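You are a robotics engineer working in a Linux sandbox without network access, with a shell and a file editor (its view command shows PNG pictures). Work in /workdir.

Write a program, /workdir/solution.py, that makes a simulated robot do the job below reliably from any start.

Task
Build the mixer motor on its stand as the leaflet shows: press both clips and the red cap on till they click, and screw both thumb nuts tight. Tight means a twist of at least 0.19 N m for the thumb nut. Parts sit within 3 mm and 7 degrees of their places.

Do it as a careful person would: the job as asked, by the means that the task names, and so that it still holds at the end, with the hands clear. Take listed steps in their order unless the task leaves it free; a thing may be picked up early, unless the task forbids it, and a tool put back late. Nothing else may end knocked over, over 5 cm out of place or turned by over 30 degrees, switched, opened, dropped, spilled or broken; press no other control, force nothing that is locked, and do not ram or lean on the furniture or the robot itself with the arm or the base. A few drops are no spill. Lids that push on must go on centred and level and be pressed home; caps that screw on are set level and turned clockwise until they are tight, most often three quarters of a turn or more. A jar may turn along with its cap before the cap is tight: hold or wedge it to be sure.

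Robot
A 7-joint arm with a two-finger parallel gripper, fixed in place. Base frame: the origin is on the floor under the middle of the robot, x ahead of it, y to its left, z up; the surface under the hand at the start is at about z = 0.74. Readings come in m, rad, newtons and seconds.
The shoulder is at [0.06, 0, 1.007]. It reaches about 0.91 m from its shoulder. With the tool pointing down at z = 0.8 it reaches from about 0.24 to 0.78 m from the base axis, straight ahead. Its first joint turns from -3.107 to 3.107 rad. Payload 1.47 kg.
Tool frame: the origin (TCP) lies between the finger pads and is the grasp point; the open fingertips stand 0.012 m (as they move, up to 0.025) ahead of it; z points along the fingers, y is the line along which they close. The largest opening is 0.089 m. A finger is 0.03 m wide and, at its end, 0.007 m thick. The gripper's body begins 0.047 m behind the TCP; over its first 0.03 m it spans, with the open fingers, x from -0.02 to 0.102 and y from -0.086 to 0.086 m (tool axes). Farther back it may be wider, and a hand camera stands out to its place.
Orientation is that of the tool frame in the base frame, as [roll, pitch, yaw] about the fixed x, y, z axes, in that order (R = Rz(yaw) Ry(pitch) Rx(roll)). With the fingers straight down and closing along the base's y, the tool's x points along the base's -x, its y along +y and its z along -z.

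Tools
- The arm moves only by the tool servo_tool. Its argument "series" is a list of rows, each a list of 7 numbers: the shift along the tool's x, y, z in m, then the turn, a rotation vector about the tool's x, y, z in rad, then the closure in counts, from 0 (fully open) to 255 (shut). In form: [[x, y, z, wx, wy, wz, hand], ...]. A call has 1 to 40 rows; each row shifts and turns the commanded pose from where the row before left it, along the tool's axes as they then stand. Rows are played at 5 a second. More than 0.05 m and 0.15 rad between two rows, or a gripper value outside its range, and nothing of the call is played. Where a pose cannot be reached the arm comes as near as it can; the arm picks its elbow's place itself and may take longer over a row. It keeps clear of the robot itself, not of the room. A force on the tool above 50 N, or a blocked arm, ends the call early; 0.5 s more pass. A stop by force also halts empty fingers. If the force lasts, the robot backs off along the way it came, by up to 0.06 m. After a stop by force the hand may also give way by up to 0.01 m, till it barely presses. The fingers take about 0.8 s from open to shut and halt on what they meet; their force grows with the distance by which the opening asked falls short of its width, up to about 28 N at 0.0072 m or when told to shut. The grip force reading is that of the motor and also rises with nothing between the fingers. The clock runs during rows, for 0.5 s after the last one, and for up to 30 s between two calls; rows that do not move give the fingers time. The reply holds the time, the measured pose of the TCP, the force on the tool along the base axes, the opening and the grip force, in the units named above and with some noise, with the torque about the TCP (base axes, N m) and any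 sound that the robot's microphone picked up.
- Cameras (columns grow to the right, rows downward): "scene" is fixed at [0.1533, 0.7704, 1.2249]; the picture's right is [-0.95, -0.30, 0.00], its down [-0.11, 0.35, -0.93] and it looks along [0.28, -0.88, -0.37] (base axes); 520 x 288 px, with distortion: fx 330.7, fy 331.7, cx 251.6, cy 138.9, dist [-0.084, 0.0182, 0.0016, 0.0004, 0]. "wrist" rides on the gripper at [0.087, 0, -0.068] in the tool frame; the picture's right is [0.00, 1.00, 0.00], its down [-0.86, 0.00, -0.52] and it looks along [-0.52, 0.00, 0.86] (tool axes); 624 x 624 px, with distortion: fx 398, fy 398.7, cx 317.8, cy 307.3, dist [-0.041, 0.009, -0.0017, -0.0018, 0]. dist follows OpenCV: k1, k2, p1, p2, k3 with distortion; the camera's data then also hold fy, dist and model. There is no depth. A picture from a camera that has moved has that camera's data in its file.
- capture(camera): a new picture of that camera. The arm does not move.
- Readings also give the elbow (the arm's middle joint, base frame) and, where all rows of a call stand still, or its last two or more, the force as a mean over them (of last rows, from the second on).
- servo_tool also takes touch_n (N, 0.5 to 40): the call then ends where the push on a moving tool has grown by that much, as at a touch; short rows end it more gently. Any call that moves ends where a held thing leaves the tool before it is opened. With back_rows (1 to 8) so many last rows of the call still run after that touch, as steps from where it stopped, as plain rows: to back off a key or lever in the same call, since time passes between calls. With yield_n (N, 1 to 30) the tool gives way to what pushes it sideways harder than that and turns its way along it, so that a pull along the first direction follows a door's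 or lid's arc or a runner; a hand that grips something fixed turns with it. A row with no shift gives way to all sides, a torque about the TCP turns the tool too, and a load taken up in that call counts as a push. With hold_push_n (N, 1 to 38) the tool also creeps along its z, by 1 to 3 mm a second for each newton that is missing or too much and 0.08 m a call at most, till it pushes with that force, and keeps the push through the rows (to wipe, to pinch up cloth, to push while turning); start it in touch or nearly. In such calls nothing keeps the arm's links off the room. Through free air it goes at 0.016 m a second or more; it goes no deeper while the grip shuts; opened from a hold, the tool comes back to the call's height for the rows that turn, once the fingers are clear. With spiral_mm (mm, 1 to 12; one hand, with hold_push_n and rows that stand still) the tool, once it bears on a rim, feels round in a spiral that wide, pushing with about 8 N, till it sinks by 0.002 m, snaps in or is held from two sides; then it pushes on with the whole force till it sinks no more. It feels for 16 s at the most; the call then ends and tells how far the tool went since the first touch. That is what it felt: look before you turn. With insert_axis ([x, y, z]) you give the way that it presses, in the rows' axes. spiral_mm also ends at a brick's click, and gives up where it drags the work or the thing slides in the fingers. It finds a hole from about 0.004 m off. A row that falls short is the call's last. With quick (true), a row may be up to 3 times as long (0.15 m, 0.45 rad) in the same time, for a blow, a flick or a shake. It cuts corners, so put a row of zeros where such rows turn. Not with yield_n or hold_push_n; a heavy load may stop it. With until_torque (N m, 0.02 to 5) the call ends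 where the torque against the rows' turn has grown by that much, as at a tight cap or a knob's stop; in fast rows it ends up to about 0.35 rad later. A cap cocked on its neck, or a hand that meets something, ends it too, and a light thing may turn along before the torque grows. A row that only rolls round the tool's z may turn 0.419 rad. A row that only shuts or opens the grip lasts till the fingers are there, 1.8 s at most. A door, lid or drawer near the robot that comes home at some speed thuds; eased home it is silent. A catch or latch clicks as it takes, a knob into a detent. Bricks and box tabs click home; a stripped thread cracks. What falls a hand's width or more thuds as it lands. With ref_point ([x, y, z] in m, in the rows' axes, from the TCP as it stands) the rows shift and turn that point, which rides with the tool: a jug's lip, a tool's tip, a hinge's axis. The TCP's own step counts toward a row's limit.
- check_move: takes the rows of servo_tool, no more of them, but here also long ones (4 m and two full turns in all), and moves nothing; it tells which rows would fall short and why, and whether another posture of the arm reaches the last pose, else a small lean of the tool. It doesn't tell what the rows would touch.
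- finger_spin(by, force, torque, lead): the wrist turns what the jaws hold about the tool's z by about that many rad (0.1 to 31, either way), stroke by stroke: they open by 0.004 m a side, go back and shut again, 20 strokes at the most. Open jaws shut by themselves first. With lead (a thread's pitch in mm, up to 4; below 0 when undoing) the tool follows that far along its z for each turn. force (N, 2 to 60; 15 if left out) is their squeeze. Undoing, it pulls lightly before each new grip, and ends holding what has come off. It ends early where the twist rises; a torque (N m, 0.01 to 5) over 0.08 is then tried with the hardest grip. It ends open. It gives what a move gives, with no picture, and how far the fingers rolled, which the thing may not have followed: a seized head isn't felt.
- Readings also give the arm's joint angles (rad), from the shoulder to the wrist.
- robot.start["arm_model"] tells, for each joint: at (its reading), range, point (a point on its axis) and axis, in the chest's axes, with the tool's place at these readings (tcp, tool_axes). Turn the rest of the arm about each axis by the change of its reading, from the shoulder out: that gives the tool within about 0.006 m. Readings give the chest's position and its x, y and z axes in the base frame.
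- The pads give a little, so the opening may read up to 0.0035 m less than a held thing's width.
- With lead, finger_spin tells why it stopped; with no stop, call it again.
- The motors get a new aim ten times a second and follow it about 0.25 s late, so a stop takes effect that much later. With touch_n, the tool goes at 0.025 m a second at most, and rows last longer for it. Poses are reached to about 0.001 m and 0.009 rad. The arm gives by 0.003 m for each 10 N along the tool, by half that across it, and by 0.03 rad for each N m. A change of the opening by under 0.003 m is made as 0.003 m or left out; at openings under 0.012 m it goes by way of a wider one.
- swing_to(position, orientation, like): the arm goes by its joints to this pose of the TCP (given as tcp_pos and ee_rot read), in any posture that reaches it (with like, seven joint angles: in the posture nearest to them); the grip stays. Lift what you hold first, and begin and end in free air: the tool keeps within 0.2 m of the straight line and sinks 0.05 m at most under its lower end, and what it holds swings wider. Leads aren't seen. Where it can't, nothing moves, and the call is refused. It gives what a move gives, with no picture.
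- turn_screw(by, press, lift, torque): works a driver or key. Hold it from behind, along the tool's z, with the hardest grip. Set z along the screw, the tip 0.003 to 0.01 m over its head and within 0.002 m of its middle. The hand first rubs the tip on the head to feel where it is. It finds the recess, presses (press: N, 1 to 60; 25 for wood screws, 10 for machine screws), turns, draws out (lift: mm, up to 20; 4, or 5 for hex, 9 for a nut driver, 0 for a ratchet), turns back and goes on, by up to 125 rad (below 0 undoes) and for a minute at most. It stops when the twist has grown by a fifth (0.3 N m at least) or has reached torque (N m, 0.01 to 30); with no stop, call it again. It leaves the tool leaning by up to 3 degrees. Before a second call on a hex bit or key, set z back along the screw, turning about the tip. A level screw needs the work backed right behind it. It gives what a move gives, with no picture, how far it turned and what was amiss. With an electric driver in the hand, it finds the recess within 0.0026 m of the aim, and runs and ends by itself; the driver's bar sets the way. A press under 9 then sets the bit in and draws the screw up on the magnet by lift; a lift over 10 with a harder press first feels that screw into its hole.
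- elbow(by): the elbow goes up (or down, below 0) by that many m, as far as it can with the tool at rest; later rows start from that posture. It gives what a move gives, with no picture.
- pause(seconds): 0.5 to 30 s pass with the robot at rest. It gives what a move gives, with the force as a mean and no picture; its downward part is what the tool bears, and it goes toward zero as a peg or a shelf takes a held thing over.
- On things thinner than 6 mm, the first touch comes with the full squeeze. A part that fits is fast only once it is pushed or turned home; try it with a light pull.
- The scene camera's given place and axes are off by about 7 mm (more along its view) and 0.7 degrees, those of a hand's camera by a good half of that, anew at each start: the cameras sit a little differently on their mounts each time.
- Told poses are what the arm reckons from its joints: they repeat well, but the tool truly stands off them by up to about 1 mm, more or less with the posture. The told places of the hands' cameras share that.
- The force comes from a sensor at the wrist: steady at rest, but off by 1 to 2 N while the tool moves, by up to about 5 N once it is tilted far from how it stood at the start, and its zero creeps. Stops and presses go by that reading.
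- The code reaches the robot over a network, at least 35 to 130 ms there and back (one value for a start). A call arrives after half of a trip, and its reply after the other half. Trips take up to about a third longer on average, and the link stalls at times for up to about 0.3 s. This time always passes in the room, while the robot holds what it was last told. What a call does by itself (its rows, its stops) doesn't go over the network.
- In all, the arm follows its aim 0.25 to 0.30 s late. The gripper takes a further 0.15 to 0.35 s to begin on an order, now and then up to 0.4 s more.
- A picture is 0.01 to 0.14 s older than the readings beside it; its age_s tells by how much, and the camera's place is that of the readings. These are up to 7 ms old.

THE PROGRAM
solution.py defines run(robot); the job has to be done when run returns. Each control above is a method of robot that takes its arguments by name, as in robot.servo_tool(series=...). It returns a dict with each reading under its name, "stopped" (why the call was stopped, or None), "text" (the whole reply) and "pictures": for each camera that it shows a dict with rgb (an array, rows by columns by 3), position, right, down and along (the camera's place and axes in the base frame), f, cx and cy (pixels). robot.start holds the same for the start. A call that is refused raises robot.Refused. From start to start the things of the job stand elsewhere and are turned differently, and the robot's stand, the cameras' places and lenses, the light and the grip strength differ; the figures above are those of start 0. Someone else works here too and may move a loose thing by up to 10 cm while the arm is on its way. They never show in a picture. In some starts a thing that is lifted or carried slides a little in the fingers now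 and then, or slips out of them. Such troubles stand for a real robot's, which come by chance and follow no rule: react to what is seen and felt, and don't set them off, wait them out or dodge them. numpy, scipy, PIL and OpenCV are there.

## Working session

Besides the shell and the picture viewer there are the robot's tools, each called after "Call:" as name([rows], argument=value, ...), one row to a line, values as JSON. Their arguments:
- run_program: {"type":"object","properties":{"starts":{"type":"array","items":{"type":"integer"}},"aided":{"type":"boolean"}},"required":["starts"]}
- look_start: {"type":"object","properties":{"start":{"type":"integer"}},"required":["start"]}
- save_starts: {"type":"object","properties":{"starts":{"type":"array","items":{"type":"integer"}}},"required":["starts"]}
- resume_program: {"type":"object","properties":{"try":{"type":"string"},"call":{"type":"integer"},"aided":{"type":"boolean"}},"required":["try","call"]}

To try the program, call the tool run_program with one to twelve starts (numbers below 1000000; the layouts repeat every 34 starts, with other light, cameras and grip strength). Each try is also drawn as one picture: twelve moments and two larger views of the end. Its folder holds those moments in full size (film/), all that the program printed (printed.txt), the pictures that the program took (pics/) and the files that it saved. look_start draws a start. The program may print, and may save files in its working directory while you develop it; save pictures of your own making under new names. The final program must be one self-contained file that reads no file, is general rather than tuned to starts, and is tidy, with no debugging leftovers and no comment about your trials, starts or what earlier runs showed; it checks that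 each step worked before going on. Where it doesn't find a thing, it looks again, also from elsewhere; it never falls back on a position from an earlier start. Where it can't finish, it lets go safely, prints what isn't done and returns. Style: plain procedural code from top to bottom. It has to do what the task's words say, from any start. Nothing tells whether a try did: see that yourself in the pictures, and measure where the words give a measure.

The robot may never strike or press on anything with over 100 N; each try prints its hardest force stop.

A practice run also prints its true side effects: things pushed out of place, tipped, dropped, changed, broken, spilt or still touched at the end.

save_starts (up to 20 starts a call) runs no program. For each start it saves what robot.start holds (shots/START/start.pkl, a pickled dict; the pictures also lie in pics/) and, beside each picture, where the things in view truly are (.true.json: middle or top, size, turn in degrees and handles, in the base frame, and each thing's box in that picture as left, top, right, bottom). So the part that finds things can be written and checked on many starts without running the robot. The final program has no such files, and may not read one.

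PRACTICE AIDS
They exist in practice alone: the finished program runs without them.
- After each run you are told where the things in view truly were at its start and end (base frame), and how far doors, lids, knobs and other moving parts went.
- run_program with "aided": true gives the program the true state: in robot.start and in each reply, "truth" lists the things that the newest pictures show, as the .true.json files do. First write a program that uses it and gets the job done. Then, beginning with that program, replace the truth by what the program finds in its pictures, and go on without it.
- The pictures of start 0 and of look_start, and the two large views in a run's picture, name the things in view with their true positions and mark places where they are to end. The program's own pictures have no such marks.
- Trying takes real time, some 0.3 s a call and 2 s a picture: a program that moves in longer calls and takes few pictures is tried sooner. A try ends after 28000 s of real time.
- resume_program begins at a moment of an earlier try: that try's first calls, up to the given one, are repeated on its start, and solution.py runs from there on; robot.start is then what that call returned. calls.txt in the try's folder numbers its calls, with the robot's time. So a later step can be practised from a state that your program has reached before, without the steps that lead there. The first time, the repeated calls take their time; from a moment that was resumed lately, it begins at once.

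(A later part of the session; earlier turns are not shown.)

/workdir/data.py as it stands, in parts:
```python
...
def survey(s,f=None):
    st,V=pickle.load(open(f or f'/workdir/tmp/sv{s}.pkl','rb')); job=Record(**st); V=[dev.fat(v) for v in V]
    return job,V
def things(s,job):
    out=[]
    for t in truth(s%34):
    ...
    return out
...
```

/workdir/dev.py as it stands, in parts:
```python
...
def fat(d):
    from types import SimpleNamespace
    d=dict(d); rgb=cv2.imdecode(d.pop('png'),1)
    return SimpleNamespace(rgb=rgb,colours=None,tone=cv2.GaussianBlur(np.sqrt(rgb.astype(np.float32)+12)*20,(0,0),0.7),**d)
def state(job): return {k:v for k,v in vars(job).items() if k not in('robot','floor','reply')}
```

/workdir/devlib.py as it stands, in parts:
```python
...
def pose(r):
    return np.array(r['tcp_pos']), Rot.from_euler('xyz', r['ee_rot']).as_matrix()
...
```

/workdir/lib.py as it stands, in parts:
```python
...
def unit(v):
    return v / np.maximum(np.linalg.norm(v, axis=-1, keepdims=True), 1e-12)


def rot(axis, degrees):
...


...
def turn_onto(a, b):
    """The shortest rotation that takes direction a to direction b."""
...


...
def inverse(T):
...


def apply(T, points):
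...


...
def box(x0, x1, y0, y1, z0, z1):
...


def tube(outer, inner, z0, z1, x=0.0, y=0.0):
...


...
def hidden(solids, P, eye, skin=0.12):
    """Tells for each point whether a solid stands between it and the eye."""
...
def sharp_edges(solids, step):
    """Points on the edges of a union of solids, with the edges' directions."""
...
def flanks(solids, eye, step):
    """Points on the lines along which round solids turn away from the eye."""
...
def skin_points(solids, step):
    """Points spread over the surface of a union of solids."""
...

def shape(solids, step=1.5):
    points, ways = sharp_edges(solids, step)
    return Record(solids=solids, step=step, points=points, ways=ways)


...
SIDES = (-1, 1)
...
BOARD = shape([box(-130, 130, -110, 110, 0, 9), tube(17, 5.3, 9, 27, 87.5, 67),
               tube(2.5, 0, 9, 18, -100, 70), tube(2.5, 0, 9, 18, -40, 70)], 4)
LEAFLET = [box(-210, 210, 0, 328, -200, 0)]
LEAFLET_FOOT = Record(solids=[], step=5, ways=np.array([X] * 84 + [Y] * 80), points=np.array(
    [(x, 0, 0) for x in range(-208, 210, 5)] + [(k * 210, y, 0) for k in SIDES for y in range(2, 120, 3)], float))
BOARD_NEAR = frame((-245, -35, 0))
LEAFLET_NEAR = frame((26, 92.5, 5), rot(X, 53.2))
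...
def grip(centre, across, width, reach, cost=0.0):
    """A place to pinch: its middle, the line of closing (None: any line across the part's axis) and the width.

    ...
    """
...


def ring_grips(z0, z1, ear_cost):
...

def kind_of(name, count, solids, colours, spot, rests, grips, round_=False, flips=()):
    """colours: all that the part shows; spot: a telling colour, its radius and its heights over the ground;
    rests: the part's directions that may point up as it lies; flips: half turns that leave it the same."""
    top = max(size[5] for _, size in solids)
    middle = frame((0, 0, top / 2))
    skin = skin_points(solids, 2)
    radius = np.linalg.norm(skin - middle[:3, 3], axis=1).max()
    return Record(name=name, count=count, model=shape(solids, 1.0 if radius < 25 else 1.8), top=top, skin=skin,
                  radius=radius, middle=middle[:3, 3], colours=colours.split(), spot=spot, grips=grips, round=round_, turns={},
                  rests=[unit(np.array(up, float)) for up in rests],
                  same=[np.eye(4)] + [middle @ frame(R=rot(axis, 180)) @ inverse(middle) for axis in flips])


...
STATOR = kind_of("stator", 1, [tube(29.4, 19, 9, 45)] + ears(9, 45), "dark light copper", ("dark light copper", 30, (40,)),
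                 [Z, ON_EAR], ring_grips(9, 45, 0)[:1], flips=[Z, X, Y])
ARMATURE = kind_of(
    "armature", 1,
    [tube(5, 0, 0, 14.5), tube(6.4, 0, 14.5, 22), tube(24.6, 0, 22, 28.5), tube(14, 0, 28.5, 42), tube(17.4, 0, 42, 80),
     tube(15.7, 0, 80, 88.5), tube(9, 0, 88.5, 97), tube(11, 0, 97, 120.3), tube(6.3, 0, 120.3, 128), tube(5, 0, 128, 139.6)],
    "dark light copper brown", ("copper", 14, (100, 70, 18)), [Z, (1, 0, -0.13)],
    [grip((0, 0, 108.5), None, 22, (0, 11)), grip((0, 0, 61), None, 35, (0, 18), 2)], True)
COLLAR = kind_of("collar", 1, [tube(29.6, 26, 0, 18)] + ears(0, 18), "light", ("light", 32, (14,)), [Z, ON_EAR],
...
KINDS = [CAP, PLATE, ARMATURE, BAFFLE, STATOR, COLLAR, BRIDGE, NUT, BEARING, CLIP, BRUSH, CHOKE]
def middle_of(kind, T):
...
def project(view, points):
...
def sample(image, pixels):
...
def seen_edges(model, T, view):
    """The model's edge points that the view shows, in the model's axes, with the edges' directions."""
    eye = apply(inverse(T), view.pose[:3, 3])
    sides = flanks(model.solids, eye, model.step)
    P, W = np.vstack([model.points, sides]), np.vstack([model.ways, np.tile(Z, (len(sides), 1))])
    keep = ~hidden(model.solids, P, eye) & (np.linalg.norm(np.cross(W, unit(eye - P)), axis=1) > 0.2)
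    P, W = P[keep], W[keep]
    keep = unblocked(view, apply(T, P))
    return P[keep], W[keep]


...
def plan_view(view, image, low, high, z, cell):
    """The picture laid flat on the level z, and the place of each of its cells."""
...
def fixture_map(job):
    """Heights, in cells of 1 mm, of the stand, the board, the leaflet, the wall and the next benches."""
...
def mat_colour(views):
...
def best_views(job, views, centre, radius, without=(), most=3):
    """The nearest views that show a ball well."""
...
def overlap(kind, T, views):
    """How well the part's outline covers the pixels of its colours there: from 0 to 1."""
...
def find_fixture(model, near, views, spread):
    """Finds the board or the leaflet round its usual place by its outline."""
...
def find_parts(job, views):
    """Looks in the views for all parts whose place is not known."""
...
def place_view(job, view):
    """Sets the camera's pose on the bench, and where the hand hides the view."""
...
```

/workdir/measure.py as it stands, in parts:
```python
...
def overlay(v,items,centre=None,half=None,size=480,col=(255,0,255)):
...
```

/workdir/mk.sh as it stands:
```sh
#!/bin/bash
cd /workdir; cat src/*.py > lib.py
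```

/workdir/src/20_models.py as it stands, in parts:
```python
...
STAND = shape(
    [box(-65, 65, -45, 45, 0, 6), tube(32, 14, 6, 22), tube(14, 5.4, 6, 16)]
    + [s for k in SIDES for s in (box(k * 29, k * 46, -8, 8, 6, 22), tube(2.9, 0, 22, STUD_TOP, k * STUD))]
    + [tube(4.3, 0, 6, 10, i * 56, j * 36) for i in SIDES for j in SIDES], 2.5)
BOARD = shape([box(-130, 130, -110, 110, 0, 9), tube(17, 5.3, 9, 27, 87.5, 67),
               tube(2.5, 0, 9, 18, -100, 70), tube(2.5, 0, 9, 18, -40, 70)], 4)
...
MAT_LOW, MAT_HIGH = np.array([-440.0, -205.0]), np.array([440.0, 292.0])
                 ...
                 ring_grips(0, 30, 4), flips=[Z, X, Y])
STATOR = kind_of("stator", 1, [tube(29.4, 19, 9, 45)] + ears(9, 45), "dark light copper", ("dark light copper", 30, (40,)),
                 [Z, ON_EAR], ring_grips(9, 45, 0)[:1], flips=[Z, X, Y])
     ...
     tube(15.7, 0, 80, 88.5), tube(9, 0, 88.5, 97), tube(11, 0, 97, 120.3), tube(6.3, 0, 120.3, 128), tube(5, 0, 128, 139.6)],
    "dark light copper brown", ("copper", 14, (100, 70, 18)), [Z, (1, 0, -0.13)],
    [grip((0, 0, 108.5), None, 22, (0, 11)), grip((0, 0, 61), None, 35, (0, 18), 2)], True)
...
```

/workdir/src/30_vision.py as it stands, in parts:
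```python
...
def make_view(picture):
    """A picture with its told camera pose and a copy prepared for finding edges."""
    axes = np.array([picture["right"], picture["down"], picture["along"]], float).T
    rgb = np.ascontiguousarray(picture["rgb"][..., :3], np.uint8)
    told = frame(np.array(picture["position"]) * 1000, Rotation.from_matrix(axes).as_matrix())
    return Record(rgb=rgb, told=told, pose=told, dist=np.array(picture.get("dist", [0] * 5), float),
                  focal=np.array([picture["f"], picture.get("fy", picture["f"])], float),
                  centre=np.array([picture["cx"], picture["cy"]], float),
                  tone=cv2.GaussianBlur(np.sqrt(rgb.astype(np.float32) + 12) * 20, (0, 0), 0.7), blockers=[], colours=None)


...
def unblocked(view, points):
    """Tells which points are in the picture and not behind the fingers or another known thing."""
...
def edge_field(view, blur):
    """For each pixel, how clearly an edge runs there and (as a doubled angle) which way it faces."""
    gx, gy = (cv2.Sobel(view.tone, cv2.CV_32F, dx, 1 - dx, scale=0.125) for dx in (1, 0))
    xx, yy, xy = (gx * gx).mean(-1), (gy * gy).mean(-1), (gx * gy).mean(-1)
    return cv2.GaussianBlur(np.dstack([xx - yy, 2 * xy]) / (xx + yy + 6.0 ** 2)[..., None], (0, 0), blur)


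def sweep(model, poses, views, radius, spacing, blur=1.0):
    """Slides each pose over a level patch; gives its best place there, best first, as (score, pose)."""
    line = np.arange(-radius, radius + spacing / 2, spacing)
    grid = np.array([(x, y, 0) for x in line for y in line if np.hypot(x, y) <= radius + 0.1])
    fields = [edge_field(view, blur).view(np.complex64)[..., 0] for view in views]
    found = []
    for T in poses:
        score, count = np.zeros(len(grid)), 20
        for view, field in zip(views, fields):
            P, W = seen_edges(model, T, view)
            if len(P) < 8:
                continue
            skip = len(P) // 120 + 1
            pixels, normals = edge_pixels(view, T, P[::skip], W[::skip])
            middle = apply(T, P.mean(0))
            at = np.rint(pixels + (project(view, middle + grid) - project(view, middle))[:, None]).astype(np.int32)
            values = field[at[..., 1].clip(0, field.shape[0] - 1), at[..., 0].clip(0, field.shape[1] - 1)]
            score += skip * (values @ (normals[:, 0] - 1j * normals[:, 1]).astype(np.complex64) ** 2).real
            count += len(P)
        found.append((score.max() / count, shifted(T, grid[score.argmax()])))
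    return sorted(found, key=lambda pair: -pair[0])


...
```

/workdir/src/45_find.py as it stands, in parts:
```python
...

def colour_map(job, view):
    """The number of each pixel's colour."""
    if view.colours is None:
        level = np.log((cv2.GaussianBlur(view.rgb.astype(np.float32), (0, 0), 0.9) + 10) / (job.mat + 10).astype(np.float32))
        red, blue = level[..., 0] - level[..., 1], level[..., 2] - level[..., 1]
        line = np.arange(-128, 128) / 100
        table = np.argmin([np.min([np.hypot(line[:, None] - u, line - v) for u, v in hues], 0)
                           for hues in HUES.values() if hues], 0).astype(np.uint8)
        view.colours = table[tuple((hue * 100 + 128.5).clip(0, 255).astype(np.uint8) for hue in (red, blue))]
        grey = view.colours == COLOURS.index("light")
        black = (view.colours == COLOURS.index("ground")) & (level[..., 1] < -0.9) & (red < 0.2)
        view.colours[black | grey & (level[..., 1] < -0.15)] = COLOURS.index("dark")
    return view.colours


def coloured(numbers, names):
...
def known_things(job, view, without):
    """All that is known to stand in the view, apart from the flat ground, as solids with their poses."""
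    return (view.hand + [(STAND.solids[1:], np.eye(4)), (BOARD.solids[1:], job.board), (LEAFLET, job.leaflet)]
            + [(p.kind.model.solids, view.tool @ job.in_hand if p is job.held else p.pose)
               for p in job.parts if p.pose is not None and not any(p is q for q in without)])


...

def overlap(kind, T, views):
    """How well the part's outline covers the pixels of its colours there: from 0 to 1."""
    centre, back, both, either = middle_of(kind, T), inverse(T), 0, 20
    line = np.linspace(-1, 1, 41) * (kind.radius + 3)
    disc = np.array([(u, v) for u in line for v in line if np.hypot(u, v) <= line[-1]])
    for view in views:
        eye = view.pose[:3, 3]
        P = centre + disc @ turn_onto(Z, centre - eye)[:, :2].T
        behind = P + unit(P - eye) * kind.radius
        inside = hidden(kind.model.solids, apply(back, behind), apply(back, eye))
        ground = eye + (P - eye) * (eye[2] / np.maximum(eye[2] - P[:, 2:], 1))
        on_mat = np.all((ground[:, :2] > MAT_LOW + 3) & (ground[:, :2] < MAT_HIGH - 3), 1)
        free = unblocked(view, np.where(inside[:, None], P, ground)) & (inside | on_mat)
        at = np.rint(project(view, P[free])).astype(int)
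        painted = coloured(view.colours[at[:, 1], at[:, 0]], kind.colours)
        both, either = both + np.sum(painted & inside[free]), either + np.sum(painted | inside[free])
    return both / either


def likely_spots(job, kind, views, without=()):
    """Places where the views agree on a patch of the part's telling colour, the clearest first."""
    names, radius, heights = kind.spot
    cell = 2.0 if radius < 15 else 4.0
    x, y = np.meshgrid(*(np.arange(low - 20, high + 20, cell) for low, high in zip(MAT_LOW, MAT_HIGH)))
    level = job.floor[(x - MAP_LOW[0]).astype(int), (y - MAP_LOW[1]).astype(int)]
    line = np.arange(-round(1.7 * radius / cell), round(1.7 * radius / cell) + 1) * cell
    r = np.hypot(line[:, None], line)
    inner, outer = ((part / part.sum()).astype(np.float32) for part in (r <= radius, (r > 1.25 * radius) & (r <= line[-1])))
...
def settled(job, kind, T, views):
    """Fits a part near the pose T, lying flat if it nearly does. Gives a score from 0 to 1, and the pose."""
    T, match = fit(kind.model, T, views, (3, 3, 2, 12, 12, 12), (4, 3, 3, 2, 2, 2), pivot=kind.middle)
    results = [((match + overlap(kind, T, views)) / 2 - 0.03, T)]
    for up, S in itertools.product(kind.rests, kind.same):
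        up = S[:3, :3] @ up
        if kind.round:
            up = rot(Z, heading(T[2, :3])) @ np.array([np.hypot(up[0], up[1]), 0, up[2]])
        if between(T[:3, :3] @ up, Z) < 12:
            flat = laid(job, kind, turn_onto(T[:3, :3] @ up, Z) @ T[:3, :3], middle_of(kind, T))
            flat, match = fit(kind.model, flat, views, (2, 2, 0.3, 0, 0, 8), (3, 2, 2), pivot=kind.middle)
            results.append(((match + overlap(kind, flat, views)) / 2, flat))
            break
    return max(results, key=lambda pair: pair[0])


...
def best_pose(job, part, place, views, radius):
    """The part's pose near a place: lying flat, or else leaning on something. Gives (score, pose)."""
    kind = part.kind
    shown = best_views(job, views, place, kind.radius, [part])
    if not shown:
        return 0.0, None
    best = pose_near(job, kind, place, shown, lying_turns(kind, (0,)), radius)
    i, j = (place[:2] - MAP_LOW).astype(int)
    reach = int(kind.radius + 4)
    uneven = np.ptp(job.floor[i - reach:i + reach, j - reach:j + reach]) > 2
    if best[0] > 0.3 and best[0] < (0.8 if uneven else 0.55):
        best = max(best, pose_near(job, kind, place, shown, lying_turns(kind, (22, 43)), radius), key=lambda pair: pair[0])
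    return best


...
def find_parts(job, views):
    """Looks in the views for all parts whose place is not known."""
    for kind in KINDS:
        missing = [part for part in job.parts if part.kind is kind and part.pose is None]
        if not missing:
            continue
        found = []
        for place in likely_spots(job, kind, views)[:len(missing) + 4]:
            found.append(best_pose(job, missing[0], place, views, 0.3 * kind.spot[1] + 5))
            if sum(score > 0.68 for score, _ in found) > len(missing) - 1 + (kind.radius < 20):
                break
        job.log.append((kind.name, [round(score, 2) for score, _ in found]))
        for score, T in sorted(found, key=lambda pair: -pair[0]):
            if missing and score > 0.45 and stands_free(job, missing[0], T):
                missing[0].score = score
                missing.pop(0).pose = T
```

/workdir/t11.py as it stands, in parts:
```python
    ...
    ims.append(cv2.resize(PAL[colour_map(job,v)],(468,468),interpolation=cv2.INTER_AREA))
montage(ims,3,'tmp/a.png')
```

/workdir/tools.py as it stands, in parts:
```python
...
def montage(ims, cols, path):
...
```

```bash
cd /workdir && python3 - <<'E'
s=open('src/10_geometry.py').read()
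s=s.replace('''def shape(solids, step=1.5):
    points, ways = sharp_edges(solids, step)
    return Record(solids=solids, step=step, points=points, ways=ways)''','''def shape(solids, step, soft=()):
    """A model for fitting. Soft solids take up room, but have no clear edges."""
    points, ways = sharp_edges(solids, step)
    return Record(solids=solids + list(soft), edged=solids, step=step, points=points, ways=ways)''')
open('src/10_geometry.py','w').write(s)
s=open('src/30_vision.py').read().replace("flanks(model.solids,","flanks(model.edged,")
open('src/30_vision.py','w').write(s)
s=open('src/20_models.py').read()
s=s.replace("Record(solids=[], step=5,","Record(solids=[], edged=[], step=5,")
s=s.replace("round_=False, flips=()):","round_=False, flips=(), soft=()):")
s=s.replace('''    top = max(size[5] for _, size in solids)
''','''    model = shape(solids, 1.0 if count > 1 else 1.8, soft)
    top = max(size[5] for _, size in model.solids)
''').replace("skin_points(solids, 2)","skin_points(model.solids, 2)").replace("model=shape(solids, 1.0 if radius < 25 else 1.8)","model=model")
s=s.replace("ring_grips(9, 45, 0)[:1], flips=[Z, X, Y])","""ring_grips(9, 45, 0)[:1], flips=[Z, X, Y],
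                 soft=[tube(4, 0, 0, 54, *(rot(Z, a) @ Y * 22 * k)[:2]) for k in SIDES for a in (-45, -22, 0, 22, 45)])""")
s=s.replace("""tube(14, 0, 28.5, 42), tube(17.4, 0, 42, 80),
     tube(15.7, 0, 80, 88.5), tube(9, 0, 88.5, 97), tube(11""","""tube(17.4, 0, 42, 80),
     tube(11""").replace("grip((0, 0, 61), None, 35, (0, 18), 2)], True)","grip((0, 0, 61), None, 35, (0, 18), 2)], True,\n    soft=[tube(14, 0, 28.5, 42), tube(15.5, 0, 80, 89), tube(10, 0, 89, 97)])")
open('src/20_models.py','w').write(s)
E
./mk.sh
cat > t13.py <<'E'
from data import *
import lib,sys,cProfile,pstats
from measure import overlay
ims=[]
orig=lib.best_pose
def spy(job,part,place,views,radius):
    r=orig(job,part,place,views,radius)
    if r[0]>0.42:
        W=best_views(job,views,place,part.kind.radius,[part]); ov=overlap(part.kind,r[1],W); c=middle_of(part.kind,r[1])
        ok=any(np.linalg.norm(t.c-c)<6 and t.name in part.kind.name for t in TH)
        if not ok or r[0]<.7:
            im=overlay(W[0],[(part.kind.model,r[1])],size=140,col=(0,255,0) if ok else (255,0,255)); cv2.putText(im,f'{s} {part.kind.name[-6:]} {len(W)}v',(2,12),0,.42,(0,255,255)); cv2.putText(im,f'{r[0]:.2f} o{ov:.2f}',(2,135),0,.45,(0,255,255)); ims.append(im)
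    return r
lib.best_pose=spy
pr=cProfile.Profile()
for s in map(int,sys.argv[1:]):
    job,V=survey(s); TH=things(s,job)
    for v in V: place_view(job,v)
    job.mat=mat_colour(V[-6:]); job.log=[]
    job.board=find_fixture(BOARD,BOARD_NEAR,V,25); job.leaflet=find_fixture(LEAFLET_FOOT,LEAFLET_NEAR,V,75); job.floor=fixture_map(job)
    job.parts=[Record(kind=k,pose=None,fitted=False,score=0) for k in KINDS for _ in range(k.count)]
    pr.enable(); find_parts(job,V); pr.disable()
montage(ims[:60],10,'tmp/a.png')
pstats.Stats(pr).sort_stats('cumtime').print_stats('lib.py',14)
E
export OMP_NUM_THREADS=1; time python3 t13.py 0 7 15 | grep lib.py | cut -c1-120
```

```text
   List reduced from 256 to 178 due to restriction <'lib.py'>
        3    0.004    0.001  111.606   37.202 /workdir/lib.py:936(find_parts)
      126    0.010    0.000  101.279    0.804 /workdir/lib.py:913(best_pose)
      168    0.034    0.000   94.297    0.561 /workdir/lib.py:891(pose_near)
      168   13.423    0.080   63.994    0.381 /workdir/lib.py:450(sweep)
    36239    1.664    0.000   34.727    0.001 /workdir/lib.py:371(seen_edges)
    91214    4.688    0.000   20.823    0.000 /workdir/lib.py:95(hidden)
      467    0.029    0.000   18.568    0.040 /workdir/lib.py:875(settled)
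     2783    6.744    0.002   14.821    0.005 /workdir/lib.py:796(overlap)
      797    0.530    0.001   14.002    0.018 /workdir/lib.py:418(fit)
   248388    9.723    0.000   13.723    0.000 /workdir/lib.py:331(project)
    44648    0.378    0.000   13.285    0.000 /workdir/lib.py:362(unblocked)
      396    1.223    0.003   10.673    0.027 /workdir/lib.py:443(edge_field)
     1900    0.009    0.000    9.985    0.005 /workdir/lib.py:896(<lambda>)
real	2m0.063s
user	1m59.869s
sys	0m0.245s
```

View /workdir/tmp/a.png

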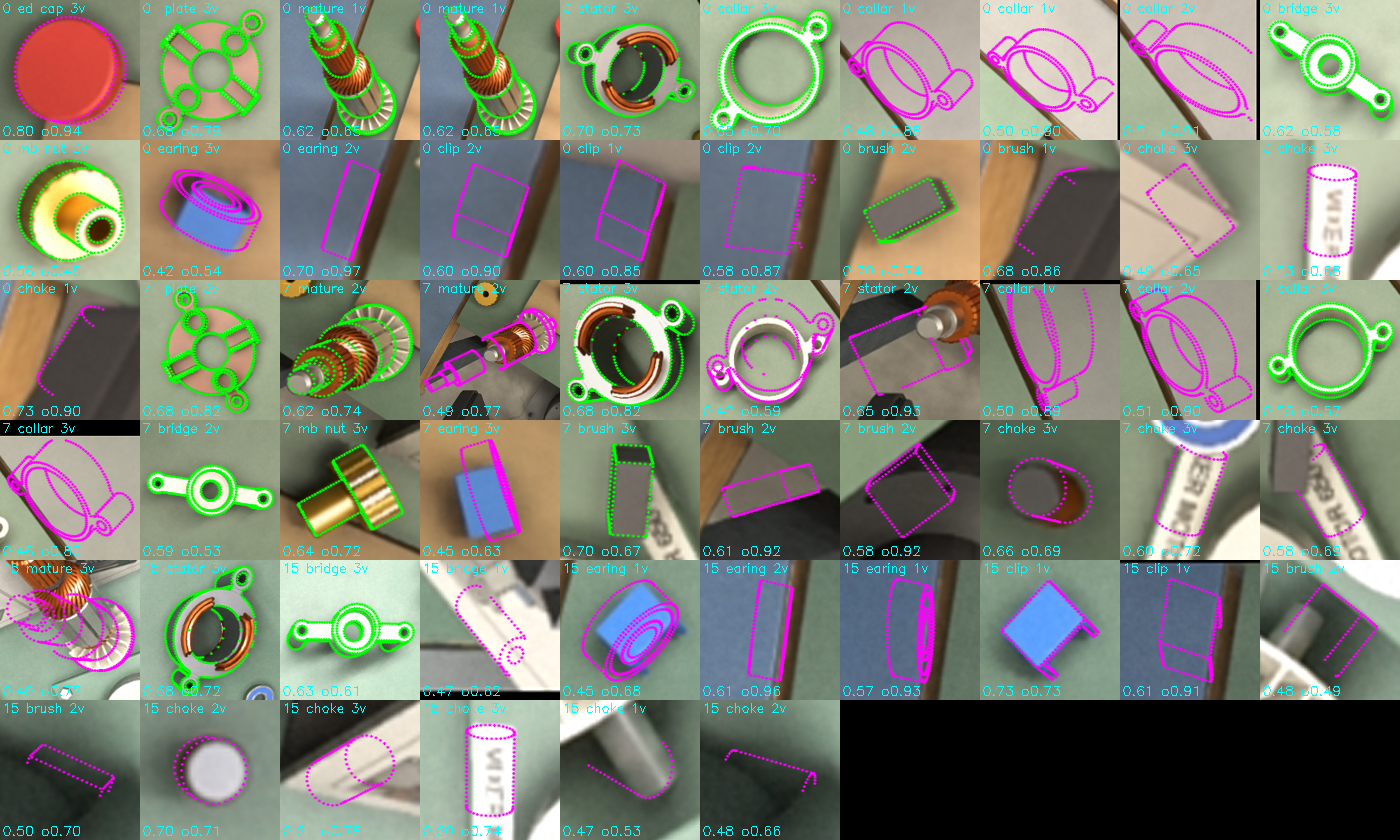

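```bash
cd /workdir && cat > t14.py <<'E'
from data import *
from m3 import rect
ims=[]
for s in (7,):
    job,V=survey(s)
    for v in V: place_view(job,v)
    L=LEAFLET_NEAR
    print([len(seen_edges(LEAFLET_FOOT,L,v)[0]) for v in V])
    for i in (0,5,6,7):
        xs,ys=np.meshgrid(np.arange(-250,250,.5),np.arange(60,-20,-.5)); im=sample(V[i].rgb,project(V[i],apply(L,np.dstack([xs,ys,0*xs])))).copy()
        for x in (80,920): cv2.line(im,(x,0),(x,160),(255,0,255))
        cv2.line(im,(0,120),(1000,120),(255,0,255)); ims.append(im)
    im=plan_view(V[1],V[1].rgb,(-70,-50),(70,-20),6,0.2)[0][::-1].copy()
    for x in range(-60,70,10): cv2.line(im,((x+70)*5,0),((x+70)*5,150),(255,0,255))
    for y in (-40,-30): cv2.line(im,(0,(-20-y)*5),(700,(-20-y)*5),(255,0,255))
    ims.append(im)
montage(ims,1,'tmp/a.png')
E
python3 t14.py
```

```text
[103, 77, 128, 120, 2, 66, 104, 79, 25, 0]
```

View /workdir/tmp/a.png

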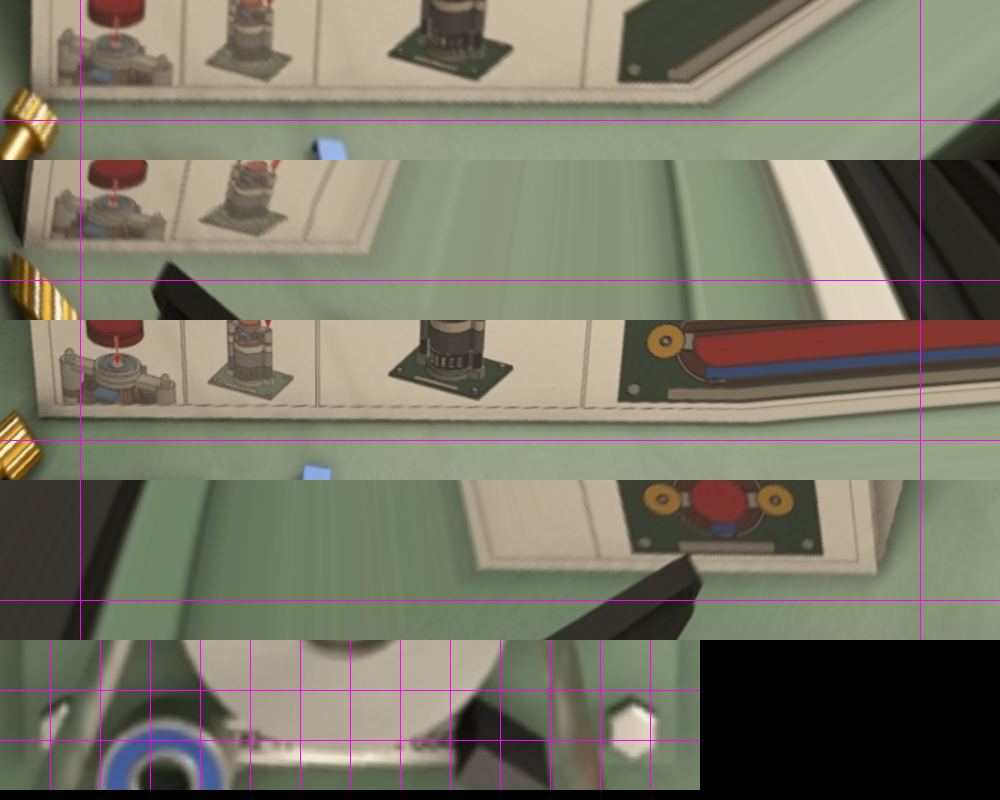

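```bash
cd /workdir && python3 - <<'E'
s=open('src/45_find.py').read()
a=s.index('def overlap'); b=s.index('def likely_spots')
s=s[:a]+'''def overlap(kind, T, views):
    """How well the part's outline covers the pixels of its colours there: from 0 to 1."""
    centre, back, both, either, telling = middle_of(kind, T), inverse(T), 0, 20, 0
    u, v = np.meshgrid(*[np.linspace(-1, 1, 35)] * 2)
    disc = np.dstack([u, v])[np.hypot(u, v) <= 1] * (kind.radius + 3)
    for view in views:
        eye = view.pose[:3, 3]
        P = centre + disc @ turn_onto(Z, centre - eye)[:, :2].T
        P = P[unblocked(view, P)]
        inside = hidden(kind.model.solids, apply(back, P + unit(P - eye) * kind.radius), apply(back, eye))
        ground = eye + (P - eye) * (eye[2] / np.maximum(eye[2] - P[:, 2:], 1))
        plain = np.all((ground[:, :2] > MAT_LOW + 3) & (ground[:, :2] < MAT_HIGH - 3), 1) & unblocked(view, ground)
        at = np.rint(project(view, P)).astype(int)
        numbers = view.colours[at[:, 1], at[:, 0]]
        painted = coloured(numbers, kind.colours)
        counted = plain | inside & (kind.colours[0] not in ("dark", "light", "blue"))
        both += np.sum(painted & inside & counted)
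        either += np.sum((painted | inside) & counted) + np.sum(inside & ~counted * np.where(painted, 1, 1)) * 0.2
        telling += np.sum(coloured(numbers, kind.colours[:1]) & inside)
    return both / either * min(telling / (0.06 * either), 1)


'''.replace("np.sum(inside & ~counted * np.where(painted, 1, 1)) * 0.2","0.2 * np.sum(inside & ~counted)")+s[b:]
s=s.replace("(STAND.solids[1:], np.eye(4))","(STAND.solids[1:] + [LABEL], np.eye(4))")
s=s.replace("(match + overlap(kind, T, views)) / 2 - 0.03","np.sqrt(match * overlap(kind, T, views)) - 0.03").replace("(match + overlap(kind, flat, views)) / 2","np.sqrt(match * overlap(kind, flat, views))")
s=s.replace("sum(score > 0.68 for score, _ in found) > len(missing) - 1 + (kind.radius < 20)","sum(score > 0.6 for score, _ in found) >= len(missing) + 1")
s=s.replace('''    colour_map(job, view)
    return Record(**{**vars(view)''','''    colour_map(job, view)
    return Record(**{**vars(view)''')
s=s.replace("best[0] > 0.3 and","best[0] > 0.25 and")
open('src/45_find.py','w').write(s)
s=open('src/20_models.py').read()
s=s.replace("BOARD = shape(","LABEL = box(-35, 35, -45, -31, 0, 6.3)\nBOARD = shape(")
s=s.replace('"dark light copper", ("dark light copper"','"copper dark light", ("dark light copper"').replace('"dark light copper brown", ("copper"','"copper brown dark light", ("copper"')
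open('src/20_models.py','w').write(s)
s=open('src/30_vision.py').read()
s=s.replace("blockers=[], colours=None)","blockers=[], colours=None, fields={})")
s=s.replace('''    gx, gy = (cv2.Sobel''','''    if blur in view.fields:
        return view.fields[blur]
    gx, gy = (cv2.Sobel''')
s=s.replace('''    return cv2.GaussianBlur(np.dstack([xx - yy, 2 * xy]) / (xx + yy + 6.0 ** 2)[..., None], (0, 0), blur)
''','''    field = cv2.GaussianBlur(np.dstack([xx - yy, 2 * xy]) / (xx + yy + 6.0 ** 2)[..., None], (0, 0), blur)
    return view.fields.setdefault(blur, field.view(np.complex64)[..., 0])
''').replace("edge_field(view, blur).view(np.complex64)[..., 0] for","edge_field(view, blur) for")
open('src/30_vision.py','w').write(s)
s=open('dev.py').read().replace("colours=None,","colours=None,fields={},")
open('dev.py','w').write(s)
E
./mk.sh; export OMP_NUM_THREADS=1; time python3 t12.py | sed 's/np.float64//g'
```

```text
0 board [-245.  -35.] leaf [25. 96.] t=3+33 
   armature err [-0.3  0.1 -0.6] tilt 0/0 [0.59 0.59 0.37 0.3  0.28]
   nut err [ 0.8  0.4 -0.3] tilt 180/180 [0.82 0.55]
   false armature:0.59 bearing:0.41
1 board [-245.  -35.] leaf [18. 92.] t=3+32 
   false bearing:0.46 brush:0.51
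7 board [-245.  -36.] leaf [  2. 100.] t=3+33 
   collar err [ 0.4 -0.3 -1. ] tilt 0/0 [0.   0.   0.54 0.   0.2 ]
   brush err [-0.1 -0.5 -1.3] tilt 0/0 [0.71 0.54 0.   0.   0.   0.  ]
   false armature:0.42 bearing:0.41
10 board [-245.  -34.] leaf [17. 93.] t=3+32 
   armature err [ 0.5 -0.2 -0.3] tilt 0/0 [0.55 0.34 0.21 0.08 0.33]
   brush err [ 0.7 -0.8  0.1] tilt 90/0 [0.75 0.72 0.32 0.38 0.   0.  ]
   false bearing:0.49 choke:0.46
11 board [-251.  -58.] leaf [79. 89.] t=3+28 
   false armature:0.61 brush:0.43
15 board [-245.  -35.] leaf [ 25. 103.] t=2+33 
   MISSING armature [0.0, 0.0, (0.44), (0.23), (0.26)]
   false bearing:0.42 brush:0.46 choke:0.46
16 board [-245.  -35.] leaf [18. 93.] t=2+37 
   bridge err [ 0.6 -0.8 -1.2] tilt 0/0 [0.57 0.   0.   0.26 0.19]
   false armature:0.65 brush:0.45
21 board [-245.  -35.] leaf [17. 93.] t=3+33 
   armature err [ 0.1 -0.   0.2] tilt 0/0 [0.59 0.59 0.28 0.27 0.21]
   brush err [-0.1 -0.5  0.4] tilt 90/0 [0.75 0.7  0.   0.34 0.34 0.  ]
   false armature:0.59 bearing:0.44
25 board [-245.  -35.] leaf [18. 92.] t=2+37 
   armature err [ 0.7 -1.5 -1.1] tilt 0/0 [0.6  0.04 0.02 0.29 0.  ]
   collar err [ 0.4 -0.2  0.3] tilt 0/0 [0.   0.6  0.3  0.   0.03]
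   nut err [ 0.2 -1.   0.3] tilt 0/0 [0.82 0.53]
   false bearing:0.41 brush:0.46
26 board [-246.  -35.] leaf [ 8. 97.] t=3+35 
   plate err [1.8 1.1 2.4] tilt 1/0 [0.66]
   armature err [0.9 1.  0.7] tilt 0/0 [0.57 0.2  0.3  0.22 0.49]
   nut err [1.  1.1 1. ] tilt 180/180 [0.81 0.58 0.  ]
   false armature:0.49 bearing:0.45 brush:0.44
30 board [-271.  -45.] leaf [94. 92.] t=2+30 
   choke err [0.7 0.6 3.3] tilt 89/90 [0.75 0.69 0.   0.   0.   0.  ]
   false 
31 board [-245.  -35.] leaf [19. 93.] t=2+34 
   choke err [-1.1  0.6  0.1] tilt 0/0 [0.71 0.   0.   0.   0.   0.47]
   false armature:0.43 bearing:0.43 brush:0.42
32 board [-245.  -35.] leaf [29. 95.] t=3+35 
   armature err [-0.2  0.  -0. ] tilt 0/0 [0.57 0.24 0.29 0.18 0.28]
   bridge err [ 0.  -0.7 -0.2] tilt 0/0 [0.56 0.04 0.2  0.   0.  ]
   false 
real	4m13.082s
user	7m45.627s
sys	0m1.295s
```

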